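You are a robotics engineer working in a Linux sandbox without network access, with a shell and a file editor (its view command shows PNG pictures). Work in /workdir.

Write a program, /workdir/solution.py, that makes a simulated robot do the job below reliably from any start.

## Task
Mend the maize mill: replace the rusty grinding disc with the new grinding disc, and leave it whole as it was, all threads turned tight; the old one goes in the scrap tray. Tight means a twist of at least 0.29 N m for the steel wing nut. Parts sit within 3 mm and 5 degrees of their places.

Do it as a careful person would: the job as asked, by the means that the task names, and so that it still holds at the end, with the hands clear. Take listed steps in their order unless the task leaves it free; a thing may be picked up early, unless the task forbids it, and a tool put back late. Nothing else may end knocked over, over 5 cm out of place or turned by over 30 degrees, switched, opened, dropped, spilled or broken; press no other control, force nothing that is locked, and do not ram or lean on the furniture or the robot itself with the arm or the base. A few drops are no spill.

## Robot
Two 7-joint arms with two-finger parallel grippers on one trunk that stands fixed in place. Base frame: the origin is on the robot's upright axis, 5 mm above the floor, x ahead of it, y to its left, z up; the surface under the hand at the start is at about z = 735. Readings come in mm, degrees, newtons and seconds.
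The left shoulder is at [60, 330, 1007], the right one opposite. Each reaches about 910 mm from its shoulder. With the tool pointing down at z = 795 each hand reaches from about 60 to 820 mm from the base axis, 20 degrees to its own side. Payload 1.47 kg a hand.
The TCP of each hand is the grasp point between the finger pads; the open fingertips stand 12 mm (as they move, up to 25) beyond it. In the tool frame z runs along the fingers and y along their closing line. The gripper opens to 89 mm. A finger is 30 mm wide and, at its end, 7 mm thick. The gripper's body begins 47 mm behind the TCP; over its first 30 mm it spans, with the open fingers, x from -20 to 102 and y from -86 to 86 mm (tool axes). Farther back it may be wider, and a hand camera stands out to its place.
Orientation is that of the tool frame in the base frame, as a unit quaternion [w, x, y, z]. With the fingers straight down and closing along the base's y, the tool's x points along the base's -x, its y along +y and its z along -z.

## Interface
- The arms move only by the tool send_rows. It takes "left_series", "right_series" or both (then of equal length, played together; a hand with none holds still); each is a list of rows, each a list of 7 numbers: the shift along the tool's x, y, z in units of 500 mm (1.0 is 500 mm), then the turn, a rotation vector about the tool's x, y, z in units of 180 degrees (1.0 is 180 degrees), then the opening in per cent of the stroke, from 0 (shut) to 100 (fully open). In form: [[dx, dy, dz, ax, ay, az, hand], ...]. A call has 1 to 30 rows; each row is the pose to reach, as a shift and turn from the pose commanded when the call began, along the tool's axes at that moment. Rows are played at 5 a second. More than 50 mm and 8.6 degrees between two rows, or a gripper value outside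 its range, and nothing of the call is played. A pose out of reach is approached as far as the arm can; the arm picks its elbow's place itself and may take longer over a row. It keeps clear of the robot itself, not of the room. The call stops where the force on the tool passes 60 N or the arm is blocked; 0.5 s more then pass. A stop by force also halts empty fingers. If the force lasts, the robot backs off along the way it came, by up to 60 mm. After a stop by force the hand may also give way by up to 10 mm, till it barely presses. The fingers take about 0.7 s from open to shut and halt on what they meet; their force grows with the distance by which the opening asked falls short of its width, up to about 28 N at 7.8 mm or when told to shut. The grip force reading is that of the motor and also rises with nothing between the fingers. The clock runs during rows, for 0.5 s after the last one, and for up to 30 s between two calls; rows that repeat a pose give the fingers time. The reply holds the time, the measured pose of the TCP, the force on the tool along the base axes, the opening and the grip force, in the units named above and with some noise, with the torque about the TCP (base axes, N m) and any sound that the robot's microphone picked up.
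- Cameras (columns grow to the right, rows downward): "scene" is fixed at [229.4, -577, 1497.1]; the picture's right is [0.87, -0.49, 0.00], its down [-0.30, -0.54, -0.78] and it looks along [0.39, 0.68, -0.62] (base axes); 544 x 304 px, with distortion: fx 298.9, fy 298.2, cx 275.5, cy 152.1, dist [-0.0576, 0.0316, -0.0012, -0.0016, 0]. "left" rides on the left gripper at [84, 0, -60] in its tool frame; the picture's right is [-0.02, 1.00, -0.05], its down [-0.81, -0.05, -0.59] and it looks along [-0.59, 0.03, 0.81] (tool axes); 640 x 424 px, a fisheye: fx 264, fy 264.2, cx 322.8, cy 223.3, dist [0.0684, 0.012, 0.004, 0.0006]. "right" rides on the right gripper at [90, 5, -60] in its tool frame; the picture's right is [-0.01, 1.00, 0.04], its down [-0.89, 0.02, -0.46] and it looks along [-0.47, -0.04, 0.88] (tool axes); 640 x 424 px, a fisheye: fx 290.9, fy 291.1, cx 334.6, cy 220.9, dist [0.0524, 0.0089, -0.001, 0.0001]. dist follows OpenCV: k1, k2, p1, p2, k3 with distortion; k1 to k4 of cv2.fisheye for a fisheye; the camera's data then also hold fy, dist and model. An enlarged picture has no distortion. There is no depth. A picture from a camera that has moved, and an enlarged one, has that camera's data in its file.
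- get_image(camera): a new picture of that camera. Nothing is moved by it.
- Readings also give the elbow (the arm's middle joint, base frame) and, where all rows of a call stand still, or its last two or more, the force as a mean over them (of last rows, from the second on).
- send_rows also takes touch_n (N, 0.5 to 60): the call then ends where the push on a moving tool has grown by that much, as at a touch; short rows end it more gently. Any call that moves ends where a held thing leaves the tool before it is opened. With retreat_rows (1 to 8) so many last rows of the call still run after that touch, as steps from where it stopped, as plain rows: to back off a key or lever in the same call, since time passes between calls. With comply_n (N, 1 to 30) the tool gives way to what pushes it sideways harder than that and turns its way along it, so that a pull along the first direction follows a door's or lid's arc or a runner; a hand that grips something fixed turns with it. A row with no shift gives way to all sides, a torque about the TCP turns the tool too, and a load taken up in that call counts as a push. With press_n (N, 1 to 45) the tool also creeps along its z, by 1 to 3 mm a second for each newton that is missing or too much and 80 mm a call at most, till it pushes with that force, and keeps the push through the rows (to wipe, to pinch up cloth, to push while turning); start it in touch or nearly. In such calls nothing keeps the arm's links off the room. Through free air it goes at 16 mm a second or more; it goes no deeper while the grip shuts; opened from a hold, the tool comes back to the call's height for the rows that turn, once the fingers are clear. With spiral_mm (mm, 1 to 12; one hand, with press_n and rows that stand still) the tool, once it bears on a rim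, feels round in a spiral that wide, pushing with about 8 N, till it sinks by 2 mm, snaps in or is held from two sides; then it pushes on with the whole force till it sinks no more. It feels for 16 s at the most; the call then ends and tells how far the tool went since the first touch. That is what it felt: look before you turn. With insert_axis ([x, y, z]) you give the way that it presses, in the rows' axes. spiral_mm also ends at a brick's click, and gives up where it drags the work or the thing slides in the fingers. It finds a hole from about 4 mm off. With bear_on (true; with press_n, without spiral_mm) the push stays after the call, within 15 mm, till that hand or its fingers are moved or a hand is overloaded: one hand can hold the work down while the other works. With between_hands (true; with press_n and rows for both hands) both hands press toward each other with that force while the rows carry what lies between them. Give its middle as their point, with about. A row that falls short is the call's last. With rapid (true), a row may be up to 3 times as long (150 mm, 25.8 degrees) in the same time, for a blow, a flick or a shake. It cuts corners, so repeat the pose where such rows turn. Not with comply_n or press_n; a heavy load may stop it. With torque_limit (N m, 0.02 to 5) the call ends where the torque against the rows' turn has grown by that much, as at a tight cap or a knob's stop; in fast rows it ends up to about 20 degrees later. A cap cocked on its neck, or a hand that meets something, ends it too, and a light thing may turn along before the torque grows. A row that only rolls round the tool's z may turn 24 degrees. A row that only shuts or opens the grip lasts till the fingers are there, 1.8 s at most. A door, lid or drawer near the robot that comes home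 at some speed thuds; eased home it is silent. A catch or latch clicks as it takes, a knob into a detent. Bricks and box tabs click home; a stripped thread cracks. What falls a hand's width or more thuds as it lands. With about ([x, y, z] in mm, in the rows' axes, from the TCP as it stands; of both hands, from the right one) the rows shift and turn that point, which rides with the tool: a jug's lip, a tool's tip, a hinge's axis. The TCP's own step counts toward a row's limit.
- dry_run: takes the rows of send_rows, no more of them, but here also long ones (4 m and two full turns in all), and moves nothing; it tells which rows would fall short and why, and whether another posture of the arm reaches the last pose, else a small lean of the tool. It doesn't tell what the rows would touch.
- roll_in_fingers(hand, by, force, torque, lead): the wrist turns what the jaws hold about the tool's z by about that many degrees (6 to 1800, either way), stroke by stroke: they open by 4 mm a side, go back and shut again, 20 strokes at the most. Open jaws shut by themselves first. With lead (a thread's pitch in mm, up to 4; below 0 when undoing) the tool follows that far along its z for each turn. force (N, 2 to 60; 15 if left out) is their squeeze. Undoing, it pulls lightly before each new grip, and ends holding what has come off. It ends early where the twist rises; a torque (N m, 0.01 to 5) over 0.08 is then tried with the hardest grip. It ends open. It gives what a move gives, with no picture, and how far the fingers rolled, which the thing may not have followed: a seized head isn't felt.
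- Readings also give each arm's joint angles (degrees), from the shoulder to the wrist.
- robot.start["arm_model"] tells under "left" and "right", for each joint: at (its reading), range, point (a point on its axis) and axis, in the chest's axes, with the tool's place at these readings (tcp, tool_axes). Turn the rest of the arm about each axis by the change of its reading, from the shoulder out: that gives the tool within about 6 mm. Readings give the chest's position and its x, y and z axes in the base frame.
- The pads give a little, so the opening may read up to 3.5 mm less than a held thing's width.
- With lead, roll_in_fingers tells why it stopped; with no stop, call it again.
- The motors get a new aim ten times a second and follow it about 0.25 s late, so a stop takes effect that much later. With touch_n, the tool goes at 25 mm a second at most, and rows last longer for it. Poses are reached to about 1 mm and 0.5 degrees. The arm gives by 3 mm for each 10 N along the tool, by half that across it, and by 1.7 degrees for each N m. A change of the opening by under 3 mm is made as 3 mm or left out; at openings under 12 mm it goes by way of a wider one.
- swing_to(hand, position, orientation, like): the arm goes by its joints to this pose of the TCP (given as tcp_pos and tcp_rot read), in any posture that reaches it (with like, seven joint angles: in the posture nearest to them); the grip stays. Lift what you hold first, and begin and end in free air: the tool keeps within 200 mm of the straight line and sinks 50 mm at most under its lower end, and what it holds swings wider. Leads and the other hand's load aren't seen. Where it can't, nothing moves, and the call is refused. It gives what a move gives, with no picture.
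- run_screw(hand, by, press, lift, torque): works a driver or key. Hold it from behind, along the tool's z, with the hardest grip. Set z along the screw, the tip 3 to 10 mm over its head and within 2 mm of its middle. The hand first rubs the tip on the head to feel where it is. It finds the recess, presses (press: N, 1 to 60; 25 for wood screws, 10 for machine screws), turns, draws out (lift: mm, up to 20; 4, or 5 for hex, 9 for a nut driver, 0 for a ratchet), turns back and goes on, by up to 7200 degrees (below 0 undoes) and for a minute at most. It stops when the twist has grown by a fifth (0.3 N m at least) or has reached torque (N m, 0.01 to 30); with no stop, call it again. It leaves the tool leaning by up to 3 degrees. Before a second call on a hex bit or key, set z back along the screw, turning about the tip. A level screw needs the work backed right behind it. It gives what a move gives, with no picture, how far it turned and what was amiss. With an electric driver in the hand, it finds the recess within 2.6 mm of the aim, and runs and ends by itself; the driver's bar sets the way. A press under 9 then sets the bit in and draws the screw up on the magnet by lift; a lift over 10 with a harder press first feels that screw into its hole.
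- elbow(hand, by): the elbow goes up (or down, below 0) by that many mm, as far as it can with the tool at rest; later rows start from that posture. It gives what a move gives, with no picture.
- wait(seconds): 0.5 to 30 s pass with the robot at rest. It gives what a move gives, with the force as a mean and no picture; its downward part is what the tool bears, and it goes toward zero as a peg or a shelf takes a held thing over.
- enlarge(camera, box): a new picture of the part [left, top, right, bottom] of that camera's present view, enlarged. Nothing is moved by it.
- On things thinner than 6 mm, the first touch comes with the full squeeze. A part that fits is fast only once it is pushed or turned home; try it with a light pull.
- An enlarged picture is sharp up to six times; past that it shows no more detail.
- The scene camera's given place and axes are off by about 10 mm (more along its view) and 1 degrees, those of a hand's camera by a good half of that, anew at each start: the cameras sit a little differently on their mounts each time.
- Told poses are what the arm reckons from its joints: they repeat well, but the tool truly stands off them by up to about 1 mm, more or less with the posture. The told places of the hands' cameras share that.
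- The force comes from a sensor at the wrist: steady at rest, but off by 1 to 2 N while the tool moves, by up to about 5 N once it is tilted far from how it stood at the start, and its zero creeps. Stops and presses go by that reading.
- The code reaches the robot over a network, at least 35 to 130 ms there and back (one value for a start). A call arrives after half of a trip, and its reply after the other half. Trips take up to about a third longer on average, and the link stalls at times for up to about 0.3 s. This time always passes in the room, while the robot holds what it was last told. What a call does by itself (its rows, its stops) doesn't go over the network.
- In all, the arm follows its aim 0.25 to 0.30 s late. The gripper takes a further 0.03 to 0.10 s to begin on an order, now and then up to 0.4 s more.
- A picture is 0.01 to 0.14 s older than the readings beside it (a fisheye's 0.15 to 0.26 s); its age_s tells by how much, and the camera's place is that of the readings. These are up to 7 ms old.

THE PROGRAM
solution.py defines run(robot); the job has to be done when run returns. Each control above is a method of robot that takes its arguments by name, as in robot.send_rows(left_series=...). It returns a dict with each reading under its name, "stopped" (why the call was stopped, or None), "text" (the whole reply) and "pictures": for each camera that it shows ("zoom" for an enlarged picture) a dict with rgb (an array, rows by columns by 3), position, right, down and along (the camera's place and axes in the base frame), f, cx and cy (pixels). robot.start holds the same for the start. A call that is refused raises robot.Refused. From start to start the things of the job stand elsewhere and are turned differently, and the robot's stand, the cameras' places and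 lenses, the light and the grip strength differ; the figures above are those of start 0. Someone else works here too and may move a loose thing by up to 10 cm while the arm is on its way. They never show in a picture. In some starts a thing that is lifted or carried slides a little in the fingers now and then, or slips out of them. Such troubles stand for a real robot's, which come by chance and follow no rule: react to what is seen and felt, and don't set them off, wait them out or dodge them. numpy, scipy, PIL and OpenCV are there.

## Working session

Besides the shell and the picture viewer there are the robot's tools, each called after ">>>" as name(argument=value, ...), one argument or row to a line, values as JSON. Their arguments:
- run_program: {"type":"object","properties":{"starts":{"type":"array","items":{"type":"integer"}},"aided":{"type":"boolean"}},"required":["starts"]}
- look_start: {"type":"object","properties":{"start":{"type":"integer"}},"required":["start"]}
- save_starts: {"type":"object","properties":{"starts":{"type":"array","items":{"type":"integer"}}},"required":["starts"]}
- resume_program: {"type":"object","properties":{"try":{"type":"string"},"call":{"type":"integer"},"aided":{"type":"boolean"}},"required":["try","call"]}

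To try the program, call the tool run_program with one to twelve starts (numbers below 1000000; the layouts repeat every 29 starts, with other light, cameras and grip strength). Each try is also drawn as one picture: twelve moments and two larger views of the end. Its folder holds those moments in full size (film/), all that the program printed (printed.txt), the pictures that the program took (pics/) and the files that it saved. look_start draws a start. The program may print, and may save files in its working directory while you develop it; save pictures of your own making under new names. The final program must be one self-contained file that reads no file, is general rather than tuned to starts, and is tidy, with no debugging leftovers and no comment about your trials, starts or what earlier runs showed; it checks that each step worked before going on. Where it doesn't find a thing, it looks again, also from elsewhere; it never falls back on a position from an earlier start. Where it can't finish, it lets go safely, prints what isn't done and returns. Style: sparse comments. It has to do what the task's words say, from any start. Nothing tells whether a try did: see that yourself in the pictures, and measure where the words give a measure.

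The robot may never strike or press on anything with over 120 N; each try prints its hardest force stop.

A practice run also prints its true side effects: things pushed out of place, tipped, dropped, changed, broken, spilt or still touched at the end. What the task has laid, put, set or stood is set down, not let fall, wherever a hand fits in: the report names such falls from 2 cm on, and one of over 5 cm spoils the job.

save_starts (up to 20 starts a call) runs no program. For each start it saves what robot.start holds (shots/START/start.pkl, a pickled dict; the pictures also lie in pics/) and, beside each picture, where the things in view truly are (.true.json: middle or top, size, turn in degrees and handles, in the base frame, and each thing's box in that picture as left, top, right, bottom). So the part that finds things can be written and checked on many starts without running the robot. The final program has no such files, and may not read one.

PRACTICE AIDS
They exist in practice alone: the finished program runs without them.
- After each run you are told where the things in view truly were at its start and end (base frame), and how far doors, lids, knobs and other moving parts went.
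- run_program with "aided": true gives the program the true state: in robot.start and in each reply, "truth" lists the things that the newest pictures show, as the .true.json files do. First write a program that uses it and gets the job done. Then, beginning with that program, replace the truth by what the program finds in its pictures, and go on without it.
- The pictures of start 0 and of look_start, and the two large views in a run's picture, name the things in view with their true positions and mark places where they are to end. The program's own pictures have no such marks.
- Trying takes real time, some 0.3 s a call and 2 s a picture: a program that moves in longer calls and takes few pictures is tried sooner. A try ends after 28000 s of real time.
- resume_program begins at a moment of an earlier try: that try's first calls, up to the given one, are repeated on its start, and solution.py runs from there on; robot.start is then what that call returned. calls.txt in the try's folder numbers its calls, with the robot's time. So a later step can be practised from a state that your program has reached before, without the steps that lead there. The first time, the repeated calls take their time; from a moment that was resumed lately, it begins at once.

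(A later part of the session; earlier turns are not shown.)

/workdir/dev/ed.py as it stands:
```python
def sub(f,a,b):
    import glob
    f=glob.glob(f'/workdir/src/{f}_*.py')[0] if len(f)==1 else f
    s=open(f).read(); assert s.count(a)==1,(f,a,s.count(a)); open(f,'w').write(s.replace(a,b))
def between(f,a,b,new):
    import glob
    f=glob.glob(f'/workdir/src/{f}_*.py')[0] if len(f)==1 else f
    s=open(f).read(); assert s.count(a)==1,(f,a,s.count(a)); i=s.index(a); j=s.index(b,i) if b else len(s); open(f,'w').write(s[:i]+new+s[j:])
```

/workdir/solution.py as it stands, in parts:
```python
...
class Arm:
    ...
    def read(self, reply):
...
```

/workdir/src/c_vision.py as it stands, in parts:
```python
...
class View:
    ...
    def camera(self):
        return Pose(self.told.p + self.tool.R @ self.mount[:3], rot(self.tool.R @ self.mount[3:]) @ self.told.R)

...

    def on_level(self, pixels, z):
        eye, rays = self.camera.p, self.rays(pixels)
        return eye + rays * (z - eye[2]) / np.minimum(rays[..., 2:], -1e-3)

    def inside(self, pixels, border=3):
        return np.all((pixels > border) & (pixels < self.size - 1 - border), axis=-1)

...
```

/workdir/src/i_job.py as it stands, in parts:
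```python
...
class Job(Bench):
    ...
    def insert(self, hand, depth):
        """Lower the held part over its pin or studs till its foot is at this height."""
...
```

```bash
cd /workdir && dev/L 015_start117 690 860 190 | head -120
```

```text
 693.5 381 . l 14 [583.2,11.3,974.9] w 42.0 f [-0.8,-0.4,-0.2] m [0.06,-0.11,0.0] q [15,30,22,76,-11,76,40] 
 694.5 382 . l 2 [583.2,11.8,975.1] w 42.0 f [-0.8,-0.1,-0.2] m [0.01,-0.11,0.0] q [15,30,22,76,-11,76,40] 
 694.5 382 > aim_over_seat left [581.1 13. 909.3]
 694.5 382 > inspect 
 694.5 383 = held near wing nut score 0.82 in_hand [-0.37 0.05 31.5 ] axis [-0.6 0.06] yaw 91.1 [582.2 11.9 943.6] y-88.7 t0.6 TRUE d [ 0.2 -0.1 0.6] y-88.0 t0
 695.8 384 . l 3 [581.2,13.0,961.6] w 42.0 f [-0.5,-0.1,-0.1] m [0.01,-0.07,0.0] q [14,30,22,79,-11,73,40] 
 695.8 384 > inspect 
 695.8 385 = held near wing nut score 0.81 in_hand [-0.51 0.03 31.67] axis [-0.66 0.11] yaw 90.9 [580.1 12.8 930.3] y-88.0 t0.2 TRUE d [ 0.1 -0.2 0.3] y-87.0 t1
 697.1 387 . l 2 [583.0,13.1,961.7] w 42.0 f [-0.7,-0.2,-0.2] m [0.03,-0.09,0.0] q [14,30,22,78,-10,74,40] 
 698.1 388 . l 2 [583.3,12.1,962.9] w 42.0 f [-0.4,-0.2,0.0] m [0.02,-0.07,0.0] q [15,30,22,78,-11,73,41] 
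 699.1 389 . l 2 [582.6,12.7,961.9] w 42.0 f [-0.6,-0.3,-0.3] m [0.04,-0.09,0.0] q [14,30,22,78,-10,74,40] 
 699.1 389 = aimed near wing nut off seat [ 0.38 -0.5 20.98] [581.5 12.5 930.2] y-87.6 t0.4
 701.0 390 . l 6 {'touch_n': 5} [582.4,12.7,948.5] w 42.0 f [-0.8,-0.2,0.5] m [0.05,-0.11,0.0] q [14,31,22,79,-11,72,40] / stopped in row 6 (left hand): the force on the tool changed by as m
 701.0 390 = inserted near wing nut off seat [ 0.18 -0.43 7.58]
 702.8 391 . l 5 [582.4,12.2,987.0] w 56.4 f [-0.6,-0.3,0.1] m [0.03,-0.09,0.0] q [15,30,22,74,-10,78,40] 
 702.8 391 > observe left near wing nut
 702.8 392 = seen True near wing nut score 0.81 [581. 12.5 917.1] y-86.9 t0.0 TRUE d [0. 0.5 0.1] y-87.0 t0
 702.8 392 > reach_nut left near wing nut 
 702.8 392 > travel left [581. 12.5 987.1] 55.5
 704.6 393 . l 4 [580.7,12.9,987.3] w 56.4 f [-0.6,-0.2,0.1] m [0.03,-0.08,0.0] q [15,29,22,76,-11,76,40] 
 705.8 394 . l 3 [580.7,12.9,987.4] w 56.4 f [-0.7,-0.4,0.2] m [0.05,-0.11,0.0] q [15,29,22,76,-11,76,40] 
 705.8 394 > observe left near wing nut
 705.8 395 = seen True near wing nut score 0.81 [580.9 12.6 916.8] y-86.9 t0.0 TRUE d [-0.1 0.6 -0.2] y-87.0 t0
 705.8 395 > travel left [580.9 12.6 982.4]
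 707.3 396 . l 3 [580.7,12.9,987.4] w 56.4 f [-0.7,-0.3,0.1] m [0.03,-0.11,-0.01] q [15,29,22,76,-11,76,40] 
 708.3 397 . l 2 [581.2,12.6,982.4] w 56.4 f [-0.8,-0.2,0.2] m [0.02,-0.12,0.0] q [15,29,22,76,-11,75,40] 
 709.5 398 . l 3 [580.4,12.6,965.9] w 56.4 f [-0.5,-0.2,0.1] m [0.03,-0.08,0.0] q [15,29,22,79,-11,73,41] 
 710.5 399 . l 2 [580.6,12.7,964.9] w 56.4 f [-0.7,-0.2,0.1] m [0.03,-0.1,0.0] q [15,29,22,79,-11,73,41] 
 711.5 400 . l 2 [581.5,12.1,965.8] w 56.4 f [-0.8,-0.3,-0.1] m [0.04,-0.11,0.0] q [15,30,22,78,-11,74,40] 
 713.1 401 . l 5 {'touch_n': 5} [580.8,13.1,946.7] w 56.4 f [-0.5,-0.3,0.0] m [0.04,-0.07,0.0] q [14,29,21,82,-11,70,40] 
 714.8 402 . l 1 [580.7,12.7,947.4] w 41.7 f [-0.6,-0.4,0.0] m [0.03,-0.08,-0.01] q [14,29,21,82,-11,70,40] 
 716.8 403 . l 7 {'torque_limit': 0.14} [581.6,13.2,947.1] w 41.7 f [4.6,-2.9,0.2] m [0.18,0.14,0.02] q [0,35,43,81,-24,73,-76] 
 720.2 404 . l 11 [580.6,13.1,946.7] w 55.3 f [-0.6,-0.3,-0.1] m [0.05,-0.09,0.0] q [23,28,10,82,-5,69,93] 
 721.9 405 . l 1 [581.0,12.8,946.8] w 41.7 f [-0.4,-0.7,0.2] m [0.07,-0.09,0.0] q [23,28,10,82,-5,69,93] 
 724.3 406 . l 9 {'torque_limit': 0.14} [581.3,12.6,946.4] w 41.7 f [-0.2,-0.6,0.1] m [0.07,-0.09,-0.02] q [0,35,43,81,-24,73,-76] 
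 727.3 407 . l 11 [580.3,12.9,946.4] w 55.3 f [-0.8,-0.5,0.1] m [0.07,-0.11,0.0] q [23,28,10,82,-5,69,93] 
 729.0 408 . l 1 [581.2,12.4,946.4] w 42.0 f [-0.7,-0.5,0.2] m [0.05,-0.12,0.0] q [23,28,10,82,-5,69,93] 
 731.4 409 . l 9 {'torque_limit': 0.14} [581.3,12.5,945.9] w 42.0 f [-0.1,-0.5,-0.1] m [0.08,-0.12,-0.03] q [0,35,42,81,-23,72,-76] 
 734.4 410 . l 11 [580.5,12.9,946.0] w 55.3 f [-0.7,-0.2,0.1] m [0.03,-0.11,0.0] q [23,28,10,82,-5,69,93] 
 735.9 411 . l 1 [580.8,12.4,946.1] w 42.0 f [-0.5,-0.5,0.4] m [0.06,-0.1,0.0] q [23,28,10,82,-5,69,93] 
 738.3 412 . l 9 {'torque_limit': 0.14} [581.3,12.9,945.5] w 42.0 f [3.7,-2.5,0.1] m [0.06,-0.08,0.0] q [0,35,43,81,-24,72,-76] 
 741.3 413 . l 11 [580.5,12.9,945.3] w 55.3 f [-0.6,-0.4,0.1] m [0.06,-0.09,0.0] q [23,28,10,82,-5,69,93] 
 743.0 414 . l 1 [580.9,12.8,945.5] w 42.0 f [-0.5,-0.3,2.7] m [0.07,-0.05,0.0] q [23,28,10,82,-5,69,93] 
 745.4 415 . l 9 {'torque_limit': 0.14} [581.1,12.8,945.2] w 42.0 f [-0.3,-0.3,2.6] m [0.1,-0.07,-0.03] q [0,35,42,81,-23,72,-76] 
 748.4 416 . l 11 [580.3,12.9,944.5] w 55.3 f [-0.7,-0.2,0.1] m [0.04,-0.11,0.0] q [23,28,10,82,-5,69,93] 
 750.1 417 . l 1 [581.2,12.8,944.7] w 42.0 f [-0.5,-0.4,0.4] m [0.03,-0.11,0.0] q [23,28,10,82,-5,69,93] 
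 752.5 418 . l 9 {'torque_limit': 0.14} [581.4,12.9,944.2] w 42.0 f [0.4,-0.9,0.9] m [0.06,-0.06,-0.03] q [0,34,42,81,-23,72,-76] 
 755.6 419 . l 11 [580.6,13.1,943.6] w 55.3 f [-0.6,-0.5,0.2] m [0.08,-0.08,0.0] q [21,28,13,82,-6,68,93] 
 757.1 420 . l 1 [581.0,12.9,943.8] w 42.0 f [-0.5,-0.6,0.2] m [0.07,-0.08,0.0] q [21,28,13,82,-6,68,93] 
 759.5 421 . l 9 {'torque_limit': 0.14} [581.0,12.6,943.3] w 42.0 f [-0.4,-0.8,0.2] m [0.11,-0.11,-0.03] q [0,35,42,81,-24,72,-76] 
 762.5 422 . l 11 [580.7,13.3,943.6] w 55.3 f [-0.5,-0.2,0.1] m [0.03,-0.08,0.0] q [23,28,10,82,-5,69,93] 
 764.0 423 . l 1 [581.1,13.1,943.8] w 42.0 f [2.5,-2.0,1.3] m [0.09,-0.06,0.0] q [23,28,10,82,-5,69,93] 
 766.4 424 . l 9 {'torque_limit': 0.14} [581.1,12.5,943.4] w 42.0 f [-1.0,-2.3,2.2] m [0.09,-0.1,-0.01] q [0,35,42,81,-23,72,-76] 
 769.4 425 . l 11 [581.0,13.1,942.7] w 55.3 f [-0.6,-0.5,0.2] m [0.06,-0.09,0.0] q [23,28,10,82,-5,68,92] 
 771.1 426 . l 1 [581.2,13.1,943.0] w 42.0 f [2.2,-1.8,0.4] m [0.07,-0.06,-0.01] q [23,28,10,82,-5,68,92] 
 773.5 427 . l 9 {'torque_limit': 0.14} [581.1,12.2,942.4] w 42.0 f [-0.5,-2.6,0.4] m [0.06,-0.07,-0.03] q [0,35,42,81,-23,72,-76] 
 776.5 428 . l 11 [580.7,12.6,942.2] w 55.3 f [-0.6,-0.4,0.1] m [0.05,-0.09,0.0] q [23,28,10,83,-5,68,93] 
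 778.0 429 . l 1 [581.1,12.5,942.1] w 42.0 f [-0.4,-0.4,0.2] m [0.05,-0.08,0.0] q [23,28,10,82,-5,68,93] 
 780.4 430 . l 9 {'torque_limit': 0.14} [581.5,12.7,941.7] w 42.0 f [2.9,-2.5,0.1] m [0.2,0.15,0.02] q [1,34,40,81,-22,72,-77] 
 783.8 431 . l 11 [581.1,13.1,941.0] w 55.3 f [-0.7,-0.6,0.1] m [0.08,-0.1,0.0] q [24,28,8,83,-4,68,92] 
 785.3 432 . l 1 [581.2,12.9,941.2] w 42.0 f [-0.4,-0.5,0.2] m [0.07,-0.07,0.0] q [24,28,8,83,-4,68,92] 
 787.7 433 . l 9 {'torque_limit': 0.14} [581.1,12.2,940.8] w 42.0 f [-0.4,-0.4,0.2] m [0.03,-0.09,0.02] q [2,34,39,81,-21,71,-77] 
 790.7 434 . l 11 [581.1,12.7,940.5] w 55.3 f [-0.6,-0.4,0.2] m [0.06,-0.1,0.0] q [23,28,9,82,-4,68,92] 
 792.2 435 . l 1 [581.2,12.6,940.8] w 42.0 f [-0.6,-0.3,0.2] m [0.03,-0.09,0.0] q [23,28,10,82,-4,68,92] 
 794.2 436 . l 9 {'torque_limit': 0.14} [580.7,13.9,940.4] w 42.0 f [-3.1,3.2,1.1] m [0.08,-0.04,-0.05] q [7,31,31,82,-17,70,-27] / stopped in row 8 (left hand): the torque grew by the amoun
 796.4 437 . l 3 [580.4,12.4,970.5] w 55.9 f [-0.5,-0.3,-0.2] m [0.04,-0.06,0.0] q [8,31,31,78,-16,74,-27] 
 796.4 437 > tighten near wing nut
 796.4 437 > reach_nut left near wing nut 
 796.4 437 > travel left [580.9 12.6 979.7] 55.5
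 797.8 438 . l 4 [580.8,11.4,985.6] w 55.9 f [-0.6,-0.3,0.2] m [0.03,-0.08,0.0] q [8,30,31,76,-16,77,-28] 
 799.0 439 . l 3 [580.9,11.3,979.5] w 55.9 f [-0.5,-0.3,0.1] m [0.05,-0.07,0.0] q [8,31,31,77,-16,76,-27] 
 799.0 439 > observe left near wing nut
 799.0 440 = seen True near wing nut score 0.78 [581.3 12.3 911.1] y31.3 t0.0 TRUE d [0.3 0.3 1.1] y32.0 t0
 799.0 440 > travel left [581.3 12.3 985. ]
 803.0 441 . l 15 [581.4,11.2,985.6] w 55.9 f [-0.5,-0.2,0.1] m [0.03,-0.08,0.0] q [20,28,14,76,-7,75,67] 
 804.0 442 . l 2 [581.5,11.2,985.5] w 55.9 f [-0.6,0.0,0.2] m [0.01,-0.08,0.0] q [20,28,14,76,-7,75,67] 
 805.1 443 . l 3 [581.1,12.6,967.5] w 55.9 f [-0.5,-0.3,0.1] m [0.04,-0.07,0.0] q [20,28,14,79,-7,73,67] 
 806.7 444 . l 5 {'touch_n': 5} [581.1,11.7,950.2] w 55.9 f [-0.5,-0.1,0.2] m [0.01,-0.08,0.0] q [20,29,14,81,-7,70,67] 
 807.9 445 . l 3 [581.6,12.0,979.5] w 55.9 f [-0.4,-0.4,-0.4] m [0.06,-0.06,0.0] q [20,28,14,77,-7,75,66] 
 807.9 445 TROUBLE the near wing nut did not get tight
 807.9 445 TROUBLE the near wing nut did not get tight
 807.9 445 > screw_on near wing nut
 807.9 445 > reach_nut left near wing nut 
 807.9 445 > travel left [581.3 12.3 981.1] 55.5
 809.3 446 . l 4 [581.7,12.0,981.9] w 55.9 f [-0.6,-0.4,0.0] m [0.05,-0.09,0.0] q [20,28,14,76,-7,75,64] 
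 810.5 447 . l 3 [581.7,12.0,981.9] w 55.9 f [-0.7,-0.4,-0.1] m [0.06,-0.09,0.0] q [20,28,14,76,-7,75,64] 
 810.5 447 > observe left near wing nut
 810.5 448 = seen True near wing nut score 0.81 [581.3 12.7 910.6] y31.5 t0.0 TRUE d [0.3 0.7 0.6] y32.0 t0
 810.5 448 > travel left [581.3 12.7 976.2]
 814.1 449 . l 13 [582.0,12.6,985.3] w 55.9 f [-0.7,-0.2,0.0] m [0.03,-0.1,0.0] q [10,30,30,75,-15,77,-18] 
 815.1 450 . l 2 [581.5,12.6,977.4] w 55.9 f [-0.7,-0.4,0.1] m [0.06,-0.09,0.0] q [9,30,29,77,-15,75,-18] 
 816.1 451 . l 2 {'touch_n': 5} [581.3,12.8,976.5] w 55.9 f [-0.6,-0.3,0.0] m [0.04,-0.08,0.0] q [9,30,29,77,-15,75,-18] 
 817.3 452 . l 3 [582.3,12.3,959.2] w 55.9 f [-0.6,-0.3,0.1] m [0.03,-0.09,0.0] q [9,31,29,79,-15,73,-18] 
 818.3 453 . l 2 [580.9,12.5,959.5] w 55.9 f [-0.7,-0.2,0.2] m [0.03,-0.1,0.0] q [10,31,29,79,-15,73,-18] 
 819.9 454 . l 5 {'touch_n': 5} [580.8,13.1,940.8] w 55.9 f [-0.6,-0.4,0.2] m [0.06,-0.09,0.0] q [9,31,29,82,-15,70,-17] 
 821.6 455 . l 1 [580.8,13.1,941.1] w 41.7 f [-0.5,0.1,0.6] m [-0.1,0.21,0.06] q [9,31,29,82,-15,70,-17] 
 822.5 456 . l 4 {'torque_limit': 0.14} [580.7,13.6,941.0] w 41.1 f [-1.1,0.3,0.3] m [0.0,-0.07,-0.02] q [8,31,30,82,-16,70,-25] / stopped in row 2 (left hand): the torque grew by the amount
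 823.9 457 . l 3 [580.7,12.7,971.0] w 55.6 f [-0.6,0.0,-0.1] m [0.0,-0.09,0.0] q [9,30,30,78,-15,74,-26] 
 823.9 457 > tighten near wing nut
 823.9 457 > reach_nut left near wing nut 
 823.9 457 > travel left [581.3 12.7 980.5] 55.5
 825.3 458 . l 4 [581.7,11.9,985.7] w 55.6 f [-0.6,-0.2,0.0] m [0.02,-0.09,0.0] q [9,31,30,75,-15,77,-26] 
 826.5 459 . l 3 [581.5,12.1,980.2] w 55.6 f [-0.7,-0.4,0.2] m [0.05,-0.1,0.0] q [9,31,30,76,-15,76,-26] 
 826.5 459 > observe left near wing nut
 826.5 460 = seen True near wing nut score 0.78 [581. 12.7 910.1] y40.1 t0.0 TRUE d [0. 0.7 0.1] y40.0 t0
 826.5 460 > travel left [581. 12.7 984. ]
 830.7 461 . l 16 [581.5,12.6,985.9] w 55.6 f [-0.6,-0.2,0.1] m [0.02,-0.09,0.0] q [22,28,12,76,-5,75,74] 
 831.7 462 . l 2 [581.2,12.8,983.8] w 55.6 f [-0.8,-0.4,0.1] m [0.05,-0.12,0.01] q [22,28,12,76,-5,75,74] 
 832.9 463 . l 3 [581.3,12.5,967.8] w 55.6 f [-0.7,-0.2,0.2] m [0.03,-0.11,0.0] q [22,28,12,79,-6,73,75] 
 833.9 464 . l 2 [581.3,12.4,966.7] w 55.3 f [-0.6,-0.4,0.4] m [0.05,-0.09,0.0] q [22,28,12,79,-6,73,75] 
 835.4 465 . l 5 {'touch_n': 5} [580.9,13.3,948.6] w 55.6 f [-0.7,-0.4,0.2] m [0.06,-0.1,0.0] q [22,28,12,81,-6,70,75] 
 836.6 466 . l 3 [580.8,13.3,948.7] w 55.6 f [-0.6,-0.4,0.2] m [0.06,-0.09,0.0] q [22,28,12,81,-6,70,75] 
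 836.6 466 twist 0.000 angle 0.0 w 55.6
 838.2 467 . l 1 [581.2,12.8,948.9] w 4.1 f [1.2,-1.9,0.3] m [0.0,-0.12,0.0] q [22,28,12,81,-6,70,75] 
 840.2 468 . l 25 {'torque_limit': 0.22} [581.3,12.8,949.0] w 4.1 f [-0.3,-0.8,0.2] m [0.12,-0.27,-0.01] q [20,29,14,81,-7,70,60] / stopped in row 6 (left hand): the torque grew by the amoun
 841.4 469 . l 3 [581.3,12.8,949.0] w 4.1 f [0.0,-0.7,0.1] m [0.09,-0.18,0.02] q [20,29,14,81,-7,70,60] 
 841.4 469 twist 0.020 angle -15.0 w 4.1
 842.6 470 . l 3 [581.3,12.8,949.0] w 4.1 f [-0.5,-0.2,0.7] m [-0.06,0.23,0.14] q [20,29,14,81,-7,70,59] 
 842.6 470 twist 0.140 angle -15.9 w 4.1
 843.8 471 . l 3 [581.3,12.8,949.0] w 4.1 f [-1.1,-0.5,0.4] m [0.11,-0.08,0.21] q [20,29,14,81,-7,70,58] 
```

```bash
cd /workdir && dev/L 015_start119 480 580 190 | head -80
```

```text
 480.8 226 . l 13 {'torque_limit': 0.14} [696.7,6.2,935.0] w 39.3 f [-6.8,4.1,1.8] m [0.16,0.34,-0.01] q [26,50,6,48,-12,74,-54] 
 482.2 227 . l 4 [696.7,6.1,935.0] w 39.3 f [-3.2,1.5,-2.9] m [0.14,0.22,-0.01] q [26,50,6,49,-12,74,-54] 
 483.0 228 . l 1 [696.7,6.2,935.0] w 39.3 f [-5.0,2.4,1.7] m [0.18,0.3,-0.01] q [26,50,6,49,-12,73,-54] 
 485.0 229 . l 4 [701.3,8.0,934.7] w 52.5 f [-0.8,-0.4,0.0] m [0.08,-0.1,0.02] q [18,52,12,47,-3,73,-60] 
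 486.2 230 . l 1 [699.1,7.1,934.8] w 39.3 f [-6.5,0.6,1.4] m [0.16,-0.12,0.02] q [18,52,12,47,-3,74,-60] 
 490.2 231 . l 13 {'torque_limit': 0.14} [698.0,4.4,935.0] w 39.3 f [-0.8,-1.1,0.2] m [0.05,0.06,0.03] q [33,51,-7,48,-1,73,31] 
 491.6 232 . l 4 [698.1,4.4,935.0] w 39.3 f [-2.3,-1.6,-4.8] m [0.07,0.07,0.02] q [32,51,-7,47,-1,74,31] 
 492.3 233 . l 1 [698.0,4.4,935.0] w 39.3 f [-3.5,-1.1,0.2] m [0.16,0.13,0.01] q [32,51,-7,47,-1,74,31] 
 498.5 234 . l 27 [700.9,8.3,935.4] w 52.8 f [-0.2,0.2,0.2] m [-0.02,-0.01,0.0] q [12,53,26,47,-15,74,-146] 
 500.0 235 . l 1 [701.0,8.7,935.5] w 39.3 f [-0.6,0.3,0.2] m [0.01,-0.08,-0.01] q [12,53,26,47,-15,74,-146] 
 503.6 236 . l 13 {'torque_limit': 0.14} [696.8,6.1,935.8] w 39.3 f [-8.5,4.8,1.7] m [0.21,0.19,0.0] q [26,51,6,47,-13,75,-54] 
 505.0 237 . l 4 [696.8,6.0,935.8] w 39.3 f [-7.2,4.5,-2.8] m [0.16,0.09,-0.01] q [26,51,6,47,-13,75,-54] 
 505.8 238 . l 1 [696.8,6.0,935.8] w 39.3 f [-7.9,4.8,1.7] m [0.2,0.21,-0.01] q [26,51,6,47,-13,75,-54] 
 507.9 239 . l 4 [700.6,8.6,935.5] w 53.7 f [-0.2,0.0,-0.2] m [0.02,-0.02,0.01] q [18,51,13,49,-3,73,-60] 
 509.4 240 . l 1 [699.0,7.8,934.8] w 39.3 f [-4.9,0.8,0.8] m [0.06,0.0,-0.04] q [18,51,13,48,-3,73,-60] 
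 512.7 241 . l 13 {'torque_limit': 0.14} [697.7,4.2,935.1] w 38.7 f [-5.8,2.2,0.3] m [-0.07,0.04,-0.01] q [32,51,-7,48,-1,73,31] 
 514.1 242 . l 4 [697.7,4.2,935.1] w 38.7 f [-4.5,1.3,-2.2] m [-0.03,0.02,0.0] q [32,51,-7,48,-1,73,31] 
 514.9 243 . l 1 [697.6,4.2,935.1] w 38.7 f [-3.3,-0.1,0.2] m [0.03,0.06,0.01] q [32,51,-7,48,-1,73,31] 
 521.0 244 . l 27 [701.1,7.9,935.8] w 53.1 f [-0.4,0.0,0.1] m [0.03,-0.04,0.02] q [12,53,27,47,-15,74,-146] 
 522.2 245 . l 1 [701.3,8.8,935.9] w 38.7 f [0.2,0.0,0.4] m [0.11,0.0,0.02] q [12,53,27,47,-15,74,-146] 
 525.4 246 . l 13 {'torque_limit': 0.14} [697.2,6.3,935.9] w 38.7 f [-6.0,3.8,1.5] m [0.15,0.11,0.01] q [26,50,6,49,-13,74,-53] 
 526.8 247 . l 4 [697.2,6.2,936.8] w 38.7 f [-4.3,2.6,-0.6] m [0.21,0.11,0.03] q [26,50,6,48,-13,74,-53] 
 527.6 248 . l 1 [697.1,6.2,936.0] w 38.7 f [-6.0,3.8,1.2] m [0.15,0.08,0.02] q [26,50,6,49,-13,74,-53] 
 529.6 249 . l 4 [701.4,8.8,935.7] w 53.1 f [-0.5,-0.4,0.3] m [0.09,-0.07,0.02] q [18,51,13,48,-3,73,-60] 
 530.8 250 . l 1 [699.2,7.7,936.4] w 14.4 f [-5.9,1.2,1.8] m [0.03,0.07,0.0] q [18,51,13,48,-3,73,-60] 
 533.1 251 . l 3 [701.0,8.9,965.4] w 52.8 f [-0.3,-0.3,-0.2] m [0.07,-0.04,0.03] q [19,53,13,41,-3,79,-60] 
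 533.1 251 TROUBLE the far wing nut did not come off
 533.1 251 TROUBLE the far wing nut did not come off
 533.1 251 > remove far wing nut
 533.1 251 > unscrew left far wing nut
 533.1 251 > reach_nut left far wing nut 
 533.1 251 > travel left [700.3 5.1 974.8] 52.8
 534.9 252 . l 6 [701.6,5.0,1045.9] w 53.1 f [0.0,-0.2,0.3] m [0.06,0.02,0.01] q [21,44,11,45,-8,76,-57] 
 536.3 253 . l 4 [701.4,5.2,1004.3] w 52.8 f [-0.6,-0.4,0.2] m [0.08,-0.06,0.02] q [22,47,10,44,-8,76,-57] 
 538.5 254 . l 8 {'touch_n': 5} [701.6,5.4,973.5] w 52.8 f [-0.3,-0.1,0.2] m [0.04,-0.03,0.01] q [22,49,10,45,-8,75,-57] 
 538.5 254 > observe left far wing nut
 538.5 255 = seen True far wing nut score 0.79 [699.8 5. 904.3] y93.4 t0.0 TRUE d [0.8 0. 0.3] y-87.0 t0
 538.5 255 > travel left [698.3 7.3 978. ]
 540.0 256 . l 3 [699.9,7.4,1015.5] w 52.8 f [-0.4,-0.1,0.3] m [0.03,-0.04,0.02] q [19,45,12,46,-5,76,-58] 
 541.0 257 . l 2 [699.8,7.0,1008.0] w 52.8 f [-0.6,-0.3,-0.1] m [0.05,-0.08,0.02] q [19,47,12,45,-5,77,-58] 
 543.2 258 . l 8 {'touch_n': 5} [700.0,8.1,976.4] w 52.8 f [-0.4,-0.3,0.1] m [0.07,-0.04,0.01] q [19,49,12,46,-5,76,-58] 
 544.4 259 . l 3 [698.5,7.1,960.8] w 52.8 f [-0.5,-0.2,0.2] m [0.05,-0.05,0.01] q [20,51,12,44,-5,77,-58] 
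 546.0 260 . l 5 {'touch_n': 5} [698.0,7.4,943.3] w 52.8 f [-0.8,-0.2,0.2] m [0.07,-0.1,0.02] q [20,51,12,46,-5,75,-58] 
 547.2 261 . l 1 [697.9,7.2,943.0] w 3.9 f [-0.8,-0.3,0.2] m [0.07,-0.11,0.02] q [20,51,12,46,-5,75,-58] 
 550.4 262 . l 13 [697.2,4.8,943.2] w 3.9 f [2.6,-0.4,-0.1] m [0.06,-0.09,0.01] q [28,50,0,47,-4,74,2] 
 552.0 263 . l 3 [696.9,4.4,972.6] w 53.7 f [-0.5,-0.2,-0.3] m [0.05,-0.06,0.01] q [28,53,0,38,-4,81,2] 
 552.0 263 > reach_nut left far wing nut 
 552.0 263 > travel left [699.8 5. 974.5] 52.8
 553.6 264 . l 5 [699.7,5.2,1008.8] w 53.7 f [-0.1,-0.4,0.4] m [0.09,0.01,0.02] q [26,48,1,42,-1,78,1] 
 554.9 265 . l 4 [699.9,5.0,999.7] w 53.7 f [-0.4,-0.3,0.1] m [0.06,-0.04,0.02] q [26,47,1,45,-1,76,1] 
 556.8 266 . l 6 {'touch_n': 5} [699.8,4.7,975.4] w 53.7 f [-0.1,-0.5,0.4] m [0.09,-0.01,0.02] q [26,49,1,44,-1,76,1] 
 556.8 266 > observe left far wing nut
 556.8 267 = seen True far wing nut score 0.79 [700.3 4.8 905.4] y153.6 t0.0 TRUE d [ 1.3 -0.2 1.4] y-26.0 t0
 556.8 267 > travel left [698.9 6.2 972.3]
 561.4 268 . l 18 [698.8,5.8,1046.6] w 53.7 f [-0.3,-0.2,0.0] m [0.06,-0.02,0.02] q [19,43,15,45,-10,76,-85] 
 562.6 269 . l 3 [698.6,5.1,972.5] w 53.7 f [-0.2,-0.3,0.0] m [0.06,-0.01,0.01] q [20,50,14,45,-10,76,-85] 
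 563.8 270 . l 3 [699.3,6.8,955.2] w 53.7 f [0.0,-0.2,-0.1] m [0.05,0.01,0.01] q [21,55,14,37,-10,81,-86] 
 564.8 271 . l 2 [698.5,6.4,955.5] w 53.7 f [-0.2,-0.2,-0.2] m [0.05,-0.01,0.01] q [21,56,14,36,-10,82,-86] 
 566.4 272 . l 5 {'touch_n': 5} [698.3,5.7,937.5] w 53.7 f [-0.7,-0.2,0.0] m [0.05,-0.09,0.01] q [20,53,14,44,-10,76,-85] 
 567.9 273 . l 1 [698.1,5.9,937.4] w 39.3 f [-2.9,0.1,0.3] m [0.07,0.05,0.01] q [20,53,14,43,-10,77,-85] 
 569.5 274 . l 5 {'torque_limit': 0.14} [698.1,4.8,937.7] w 39.3 f [-0.2,0.1,-0.1] m [0.0,0.0,0.0] q [23,53,8,44,-9,77,-56] 
 570.9 275 NEWPLACE steel wing nut [432. -64. 760.] -> [700. 5. 919.] tilt 0
 570.9 275 . l 4 [698.2,5.0,942.4] w 39.3 f [-0.2,-0.3,-0.3] m [0.07,-0.02,0.01] q [23,53,9,42,-8,78,-56] 
 572.0 276 . l 3 [698.4,4.8,951.0] w 39.3 f [-0.3,-0.2,-0.5] m [0.05,-0.03,0.0] q [24,54,8,40,-8,80,-56] 
 572.0 276 > inspect 
 572.0 277 = held far wing nut score 0.82 in_hand [-1.56 1.03 33.85] axis [ 1.32 -5.42] yaw 89.6 [700.7 5.7 917. ] y-176.5 t0.6 TRUE d [ 0.7 0.7 -1. ] y4.0 t0
 572.0 277 > park left
 572.0 277 > set_down left 744.3 
 572.0 277 > travel left [451.6 129.7 823.2]
 575.4 278 . l 13 [451.2,129.6,980.2] w 39.3 f [-0.4,0.0,-0.4] m [0.02,-0.04,0.0] q [23,-7,5,123,-5,62,1] 
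 577.4 279 . l 7 [451.4,129.1,821.7] w 39.3 f [-0.3,-0.2,-0.1] m [0.06,-0.02,0.0] q [23,7,5,135,-10,36,6] 
 577.4 279 > inspect 
 577.4 280 = held far wing nut score 0.82 in_hand [-1.66 1.07 33.97] axis [ 1.07 -5.58] yaw 89.3 [451.8 131.3 787.8] y-119.7 t0.4 TRUE d [-0.2 0.3 -0.2] y61.0 t1
 579.7 281 . l 8 {'touch_n': 4} [451.8,128.5,785.0] w 39.3 f [-0.3,-0.2,-0.3] m [0.05,-0.02,0.0] q [23,12,5,136,-12,30,8] 
```

```bash
cd /workdir && dev/L 015_start122 640 760 200 | head -100
```

```text
 640.7 327 . r 2 [604.9,-255.6,1028.2] w 45.5 f [0.5,0.4,0.2] m [-0.07,0.07,0.0] q [-6,14,16,89,-4,76,2] 
 640.7 328 = tray [ 650. -252. 748.8] y20.0 t0.0 0.8874620199203491
 640.7 328 > travel right [ 380. -420. 1130.]
 644.0 329 . r 11 [379.4,-422.2,1129.1] w 45.5 f [0.1,0.3,0.9] m [-0.05,0.01,0.0] q [-20,-26,3,115,1,91,-2] 
 645.1 330 . r 2 [379.9,-421.9,1129.1] w 45.5 f [0.2,0.2,0.9] m [-0.05,0.04,-0.01] q [-20,-26,3,115,1,91,-2] 
 645.1 330 > install new disc
 645.1 330 > take left new disc 
 645.1 330 > choose_grip left new disc 
 645.1 330 = grip (np.int64(135),0)
 645.1 330 > travel left [393.8 126.9 821.8] 50.5
 648.8 331 . l 11 [392.8,126.7,1129.1] w 50.7 f [0.9,0.0,0.0] m [0.01,0.11,0.0] q [68,-18,-29,106,-9,90,-4] 
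 651.3 332 . l 9 [393.4,127.7,820.9] w 50.7 f [1.1,0.3,0.0] m [-0.02,0.17,0.0] q [68,0,-37,144,0,35,-13] 
 651.3 332 > observe left new disc
 651.3 333 = seen True new disc score 0.77 [394. 127.2 748.5] y44.7 t0.0 TRUE d [0. 0.2 0.5] y134.0 t0
 653.1 334 . l 3 [394.3,127.1,808.3] w 50.7 f [1.2,0.3,0.1] m [-0.02,0.18,0.02] q [68,2,-36,144,2,33,-15] 
 655.0 335 . l 6 {'touch_n': 5} [394.1,127.6,784.0] w 50.7 f [1.2,-0.3,0.2] m [0.05,0.17,0.01] q [67,7,-34,145,8,29,-19] 
 656.3 336 . l 1 [394.2,127.6,784.2] w 32.5 f [1.3,-0.1,0.6] m [0.06,0.36,0.0] q [67,7,-35,145,8,29,-19] 
 658.1 337 NEWPLACE new grinding disc [394. 127. 759.] -> [394. 128. 784.] tilt 0
 658.1 337 . l 6 [393.9,127.9,809.0] w 32.5 f [1.3,-0.3,-3.2] m [0.07,0.19,0.0] q [67,1,-36,145,2,33,-15] 
 658.1 337 > inspect 
 658.1 338 = held new disc score 0.78 in_hand [-0.16 -0.09 35.81] axis [0.69 0.28] yaw -88.9 [393.8 127.8 773. ] y44.3 t0.6 TRUE d [-0.2 -0.2 0. ] y134.0 t0
 658.1 338 > insert left 855.5
 658.1 338 > travel left [640.9 69.1 940.9]
 660.8 339 . l 16 [470.9,110.7,972.6] w 0.0 f [1.6,0.2,0.4] m [-0.02,0.21,0.01] q [66,-1,-37,117,0,63,0] / heard: thud / stopped in row 9 (left hand): the held thing left the tool; 
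 660.8 339 TROUBLE the new disc slipped out of the fingers
 660.8 339 TROUBLE the new disc slipped out of the fingers
 660.8 339 TROUBLE the new disc slipped out of the fingers
 660.8 339 > install new disc
 660.8 339 > search left new disc
 660.8 339 > identify left new disc 
 660.8 339 > travel left [471. 110.7 843.8] 88.7
 663.7 340 . l 8 [471.0,110.7,972.5] w 88.9 f [1.4,-0.4,-0.1] m [0.07,0.2,0.0] q [64,-1,-36,116,0,63,-39] 
 665.4 341 . l 5 [471.2,111.1,843.9] w 88.9 f [1.1,0.0,0.0] m [0.01,0.17,0.0] q [61,11,-33,127,9,43,-47] 
 665.4 342 = seen False new disc score 0.16 [471. 110.8 936.8] y60.0 t0.5 TRUE d [ 43. -9.2 188.8] y140.0 t0
 665.4 342 > travel left [ 420.1 79. 1130. ] 88.7
 670.8 343 . l 20 [420.2,79.4,1130.0] w 88.9 f [1.2,-0.1,-0.4] m [0.04,0.18,0.01] q [72,-8,-34,97,-4,89,-116] 
 672.1 344 . l 3 [420.3,79.4,1130.0] w 88.9 f [1.4,-0.1,-0.2] m [0.04,0.21,0.0] q [72,-7,-34,97,-4,89,-116] 
 672.1 345 > travel left [ 524. 82.5 1130. ] 88.7
 676.8 346 . l 19 [524.2,82.4,1129.4] w 88.9 f [0.9,-0.1,0.2] m [0.02,0.13,0.01] q [63,15,-44,74,11,93,-7] 
 678.0 347 . l 3 [524.1,82.4,1129.4] w 88.9 f [1.1,0.2,0.2] m [-0.02,0.16,0.0] q [63,15,-44,74,11,93,-7] 
 678.0 348 > travel left [ 469. 170.7 1130. ] 88.7
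 682.7 349 . l 19 [469.0,170.9,1130.2] w 88.9 f [1.4,0.1,0.1] m [-0.01,0.2,0.0] q [74,-10,-47,97,-7,89,126] 
 684.0 350 . l 3 [469.1,170.8,1130.2] w 88.9 f [1.4,0.0,0.1] m [0.0,0.2,0.0] q [74,-10,-47,97,-7,89,126] 
 684.0 351 > identify left new disc 
 684.0 351 > travel left [428. 119.6 843.8] 88.7
 689.0 352 . l 20 [428.0,119.4,1130.3] w 88.9 f [1.3,0.0,0.0] m [0.01,0.18,0.01] q [95,-18,-54,99,-15,91,13] 
 691.5 353 . l 9 [428.1,119.9,843.6] w 88.9 f [1.2,0.2,0.2] m [-0.03,0.17,0.0] q [102,7,-72,136,11,41,-8] 
 691.5 354 = seen True new disc score 0.73 [428. 119.8 748.2] y-40.5 t0.0 TRUE d [ 0. -0.2 0.2] y140.0 t0
 691.5 354 = seen None new disc score 0.73 [428. 119.8 748.2] y-40.5 t0.0 TRUE d [ 0. -0.2 0.2] y140.0 t0
 691.5 354 > take left new disc 
 691.5 354 > choose_grip left new disc 
 691.5 354 = grip (np.int64(150),0)
 691.5 354 > travel left [428. 119.8 821.7] 50.5
 694.3 355 . l 4 [428.2,119.8,843.7] w 50.7 f [1.2,0.2,0.3] m [-0.02,0.17,0.0] q [102,7,-72,136,11,41,-8] 
 695.6 356 . l 3 [428.0,119.2,821.6] w 50.7 f [1.1,0.2,0.2] m [-0.02,0.15,0.01] q [96,13,-65,136,19,39,-14] 
 695.6 356 > observe left new disc
 695.6 357 = seen True new disc score 0.74 [428.1 119.8 748.6] y-39.9 t0.0 TRUE d [ 0.1 -0.2 0.6] y140.0 t0
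 697.4 358 . l 3 [427.8,120.4,807.8] w 50.7 f [1.6,0.0,0.1] m [0.01,0.24,0.0] q [92,15,-62,137,23,37,-17] 
 699.3 359 . l 6 {'touch_n': 5} [428.7,120.0,783.6] w 50.7 f [1.5,0.1,0.1] m [0.0,0.2,0.0] q [87,19,-55,137,29,35,-21] 
 700.6 360 . l 1 [428.5,120.3,783.6] w 32.0 f [1.0,-0.2,0.1] m [0.0,0.07,0.01] q [87,20,-55,137,29,35,-21] 
 702.5 361 NEWPLACE new grinding disc [428. 120. 759.] -> [428. 120. 784.] tilt 0
 702.5 361 . l 6 [428.2,119.7,809.0] w 32.0 f [1.3,-0.2,-3.2] m [0.06,0.18,0.0] q [93,16,-62,137,23,38,-17] 
 702.5 361 > inspect 
 702.5 362 = held new disc score 0.77 in_hand [-0.32 0.02 35.4 ] axis [ 0.44 -0.12] yaw 10.2 [427.3 120. 773.4] y-40.4 t0.7 TRUE d [-0.7 -0. -0.6] y140.0 t0
 702.5 362 > insert left 855.5
 702.5 362 > travel left [641.3 69. 940.5]
 705.8 363 . l 15 [543.0,91.7,972.8] w 0.0 f [1.2,0.1,0.5] m [0.01,0.17,0.01] q [81,25,-65,99,24,71,3] / heard: thud / stopped in row 11 (left hand): the held thing left the tool; 
 705.8 363 TROUBLE the new disc slipped out of the fingers
 705.8 363 TROUBLE the new disc slipped out of the fingers
 705.8 363 TROUBLE the new disc slipped out of the fingers
 705.8 363 > install new disc
 705.8 363 > search left new disc
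 705.8 363 > identify left new disc 
 705.8 363 > travel left [542.9 91.9 889.3] 88.7
 708.3 364 . l 6 [543.0,92.1,972.6] w 88.9 f [1.3,0.0,0.2] m [0.01,0.19,0.01] q [77,23,-60,99,21,70,-14] 
 709.8 365 . l 4 [543.1,91.4,889.4] w 88.9 f [1.6,-0.3,0.3] m [0.06,0.24,0.01] q [75,29,-56,106,28,60,-19] 
 709.8 366 = seen False new disc score 0.26 [542.8 91.9 937.4] y-16.2 t0.3 TRUE d [ 41.8 -11.1 189.4] y154.0 t0
 709.8 366 > travel left [ 493. 58.5 1130. ] 88.7
 715.9 367 . l 24 [493.6,58.0,1129.5] w 88.9 f [1.5,0.4,0.3] m [-0.04,0.21,-0.01] q [65,10,-39,79,6,92,-124] 
 717.2 368 . l 3 [493.6,58.1,1129.4] w 88.9 f [1.3,0.4,0.2] m [-0.04,0.2,0.0] q [66,10,-39,79,6,92,-124] 
 717.2 369 > travel left [ 596.7 65.4 1130. ] 88.7
 722.0 370 . l 20 [597.0,66.0,1130.1] w 88.9 f [1.5,0.3,0.2] m [-0.04,0.21,0.0] q [49,39,-53,44,32,105,-12] 
 723.3 371 . elbo l 0 {'by': 13} [596.7,65.0,1127.5] w 88.9 f [0.9,-3.2,-2.0] m [0.41,0.1,0.0] q [47,37,-47,45,27,104,-11] 
 724.6 372 . l 3 [596.7,65.8,1132.1] w 88.9 f [1.5,0.0,0.4] m [0.02,0.22,0.0] q [43,35,-37,44,21,103,-8] 
 724.6 373 > travel left [ 538.9 151.7 1130. ] 88.7
 729.3 374 . l 19 [539.5,152.9,1131.9] w 88.9 f [1.3,0.1,0.6] m [-0.01,0.18,0.0] q [73,16,-65,79,15,93,109] 
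 730.6 375 . l 3 [539.5,152.7,1131.8] w 88.9 f [1.3,0.2,0.6] m [-0.01,0.17,-0.01] q [73,16,-65,79,15,93,109] 
 730.6 376 > identify left new disc 
 730.6 376 > travel left [501.2 102.9 843.8] 88.7
 736.4 377 . l 24 [501.4,103.8,1132.0] w 88.9 f [1.1,0.2,0.5] m [-0.01,0.17,0.0] q [62,6,-38,83,4,91,-43] 
 738.9 378 . l 9 [501.1,102.8,846.1] w 88.9 f [1.0,0.2,0.0] m [-0.03,0.15,-0.01] q [64,17,-38,120,15,46,-51] 
 738.9 379 = seen True new disc score 0.78 [501.3 103.3 748.4] y-25.6 t0.0 TRUE d [0.3 0.3 0.4] y154.0 t0
 738.9 379 = seen None new disc score 0.78 [501.3 103.3 748.4] y-25.6 t0.0 TRUE d [0.3 0.3 0.4] y154.0 t0
 738.9 379 > take left new disc 
 738.9 379 > choose_grip left new disc 
 738.9 379 = grip (np.int64(105),0)
 738.9 379 > travel left [501.3 103.3 821.8] 50.5
 742.0 380 . l 4 [501.7,103.5,873.3] w 50.7 f [1.2,0.3,0.0] m [-0.05,0.17,-0.01] q [63,14,-38,119,11,49,-56] 
 743.5 381 . l 4 [501.7,103.3,823.7] w 50.7 f [1.4,-0.5,0.2] m [0.08,0.2,0.01] q [63,20,-37,121,18,43,-61] 
 743.5 381 > observe left new disc
```

```bash
cd /workdir && ls runs | tail -20; ls runs/015_start122; ls runs/015_start122/film
```

```text
012_start105
012_start109
012_start112
013_start109
013_start112
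014_start112
014_start115
014_start118
015_start116
015_start117
015_start119
015_start121
015_start122
015_start125
015_start127
015_start128
015_start129
015_start130
015_start131
015_start133
calls.txt
clutter.npy
film
film.png
log.txt
pics
printed.txt
solution.py
state054.pkl
state154.pkl
state258.pkl
state273.pkl
state288.pkl
state303.pkl
state330.pkl
state400.pkl
state422.pkl
state443.pkl
state528.pkl
state651.pkl
state667.pkl
state669.pkl
v000.pkl
v001.pkl
v002.pkl
v003.pkl
v004.pkl
v005.pkl
v006.pkl
v007.pkl
v008.pkl
v009.pkl
v010.pkl
v011.pkl
v012.pkl
v013.pkl
v014.pkl
v015.pkl
v016.pkl
v017.pkl
v018.pkl
v019.pkl
v020.pkl
v021.pkl
v022.pkl
v023.pkl
v024.pkl
v025.pkl
v026.pkl
v027.pkl
v028.pkl
v029.pkl
v030.pkl
v031.pkl
v032.pkl
v033.pkl
v034.pkl
v035.pkl
v036.pkl
v037.pkl
v038.pkl
v039.pkl
v040.pkl
v041.pkl
v042.pkl
v043.pkl
v044.pkl
v045.pkl
v046.pkl
v047.pkl
v048.pkl
v049.pkl
v050.pkl
v051.pkl
v052.pkl
v053.pkl
v054.pkl
v055.pkl
v056.pkl
v057.pkl
v058.pkl
v059.pkl
v060.pkl
v061.pkl
v062.pkl
v063.pkl
v064.pkl
v065.pkl
v066.pkl
v067.pkl
v068.pkl
v069.pkl
v070.pkl
v071.pkl
v072.pkl
v073.pkl
v074.pkl
v075.pkl
v076.pkl
v077.pkl
v078.pkl
v079.pkl
v080.pkl
v081.pkl
v082.pkl
v083.pkl
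v084.pkl
v085.pkl
v086.pkl
v087.pkl
v088.pkl
v089.pkl
v090.pkl
v091.pkl
v092.pkl
v093.pkl
v094.pkl
v095.pkl
v096.pkl
v097.pkl
v098.pkl
v099.pkl
v100.pkl
v101.pkl
v102.pkl
v103.pkl
v104.pkl
v105.pkl
v106.pkl
v107.pkl
00_0s.png
01_52s.png
02_94s.png
03_159s.png
04_226s.png
05_315s.png
06_444s.png
07_613s.png
08_803s.png
09_989s.png
10_1163s.png
11_1307s.png
```

```bash
cd /workdir && cat dev/build.sh && dev/build.sh && wc -l solution.py && python - <<'E'
import ast,re,collections
src=open('solution.py').read()
t=ast.parse(src)
names=set()
for n in ast.walk(t):
    if isinstance(n,(ast.FunctionDef,ast.ClassDef)): names.add(n.name)
    if isinstance(n,ast.Name) and isinstance(n.ctx,ast.Store): names.add(n.id)
    if isinstance(n,ast.Attribute) and isinstance(n.ctx,ast.Store): names.add(n.attr)
    if isinstance(n,ast.arg): names.add(n.arg)
for n in sorted(names):
    c=len(re.findall(r'\b'+re.escape(n)+r'\b',src))
    if c<2: print('unused',n)
print(max(len(l) for l in src.splitlines()))
print([l for l in src.splitlines() if '#' in l])
print(re.findall(r'truth|open\(|pickle|imwrite|np\.save',src))
E
cat runs/015_start122/printed.txt | tail -20
```

```text
#!/bin/bash
cd /workdir; cat src/[a-z]_*.py > solution.py
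for f in "$@"; do cat dev/$f.py >> solution.py; done
python -m pyflakes solution.py 2>/dev/null || python -m py_compile solution.py; wc -l solution.py
1676 solution.py
1676 solution.py
unused __call__
unused __mul__
unused on_level
123
['# ---------------------------------------------------------------- arms', '# ---------------------------------------------------------------- edge models and their fit', '# ---------------------------------------------------------------- the parts', '# ---------------------------------------------------------------- the table and what stands on it', 'OFF_TABLE = 1.  # stands in height maps for the space before the front edge', '# ---------------------------------------------------------------- parts and hands', '    symmetry: int  # 0 if round', '    guide: float  # top of the stud or pin that it goes over', '    grip: tuple  # standing: width, height of the fingertips, tool yaw against the part (None for any)', '    fallen_grip: tuple  # closing along its x: width, place on its axis', '    rests: tuple  # its directions that may point down on a level top', '# ---------------------------------------------------------------- finding things and moving among them', '# ---------------------------------------------------------------- turning wing nuts', '# ---------------------------------------------------------------- the job', '    # ---- picking up and setting down', '    # ---- taking apart', '    # ---- putting together', '    # ---- the wing nuts', '    # ---- the whole']
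[]
Trying again: the near wing nut slipped out of the fingers.
Trying again: the new disc slipped out of the fingers.
Trying again: the new disc slipped out of the fingers.
The near wing nut is tight at 0.49 N m.
The far wing nut is tight at 0.51 N m.
The near wing nut is tight at 0.48 N m.
The mill is mended.
```

View /workdir/runs/015_start122/film.png

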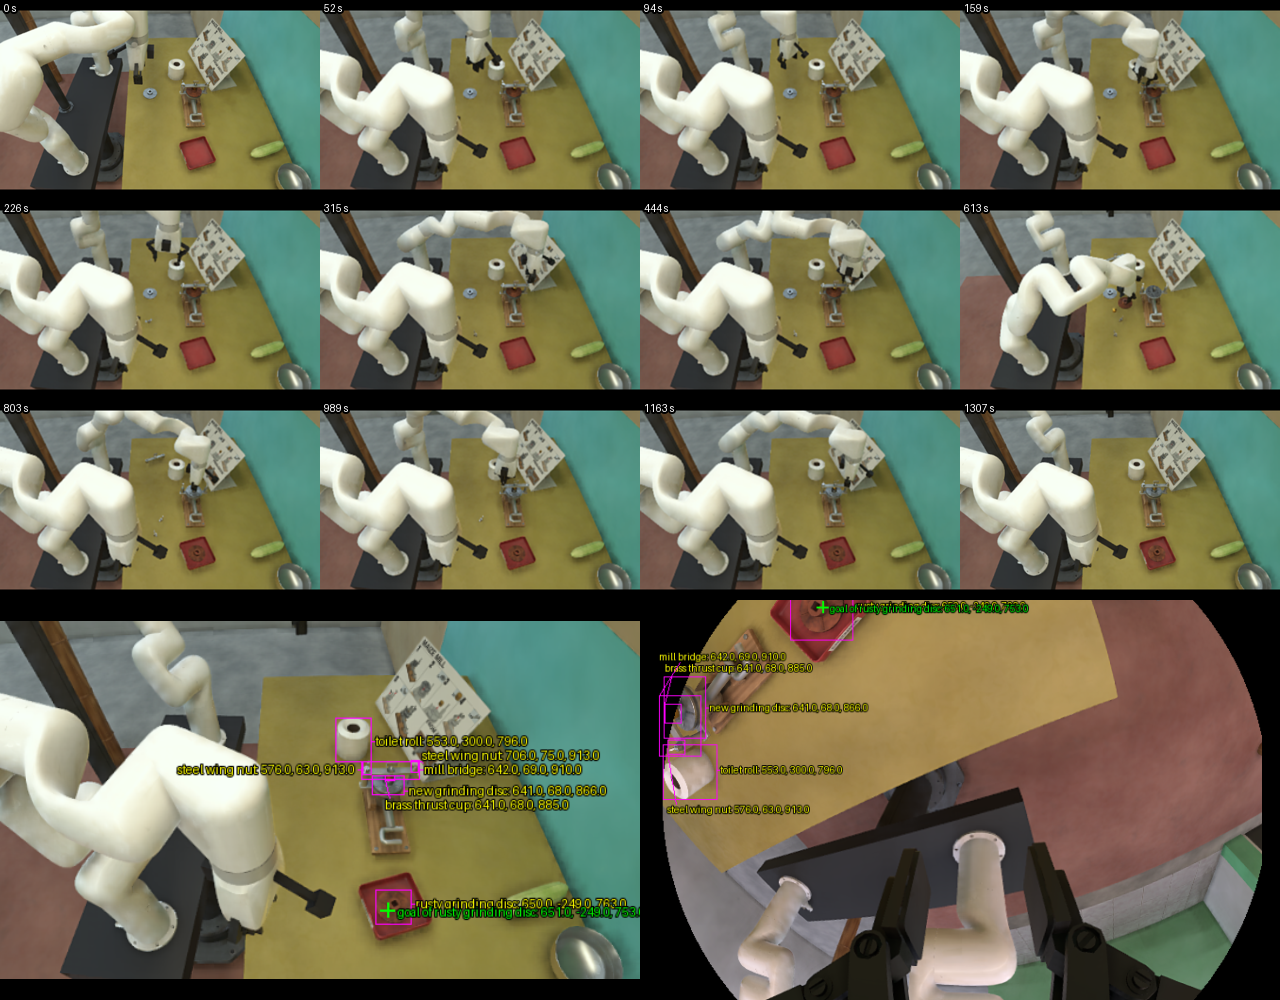

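```bash
cd /workdir && python - <<'E'
import sys; sys.path.insert(0,'dev')
from ed import *
sub('c','''    def on_level(self, pixels, z):
        eye, rays = self.camera.p, self.rays(pixels)
        return eye + rays * (z - eye[2]) / np.minimum(rays[..., 2:], -1e-3)

''','')
E
grep -n "\.rays(\|def rays" src/*.py
```

```text
src/c_vision.py:152:    def rays(self, pixels):
```

```bash
cd /workdir && python - <<'E'
import sys; sys.path.insert(0,'dev')
s=open('src/c_vision.py').read()
a=s.index('    def rays(self, pixels):'); b=s.index('    def inside(self, pixels')
open('src/c_vision.py','w').write(s[:a]+s[b:])
E
grep -n "on_level\|\.rays(" dev/log.py dev/off.py; dev/build.sh; python - <<'E'
import ast,re
src=open('/workdir/solution.py').read()
t=ast.parse(src)
loads={n.id for n in ast.walk(t) if isinstance(n,ast.Name) and isinstance(n.ctx,ast.Load)}|{n.attr for n in ast.walk(t) if isinstance(n,ast.Attribute) and isinstance(n.ctx,ast.Load)}
for n in ast.walk(t):
    if isinstance(n,(ast.FunctionDef,ast.ClassDef)) and n.name not in loads: print('def',n.name)
    if isinstance(n,ast.Name) and isinstance(n.ctx,ast.Store) and n.id not in loads: print('var',n.id,n.lineno)
    if isinstance(n,ast.Attribute) and isinstance(n.ctx,ast.Store) and n.attr not in loads: print('attr',n.attr,n.lineno)
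E
```

```text
1665 solution.py
def __mul__
def __call__
var _ 699
var _ 183
var _ 233
var _ 1106
var _ 1269
var _ 1353
var _ 1449
var _ 1571
var _ 1590
var _ 1596
var _ 397
var _ 1102
var _ 1512
var _ 196
var _ 196
var _ 510
var _ 1648
var _ 1648
```

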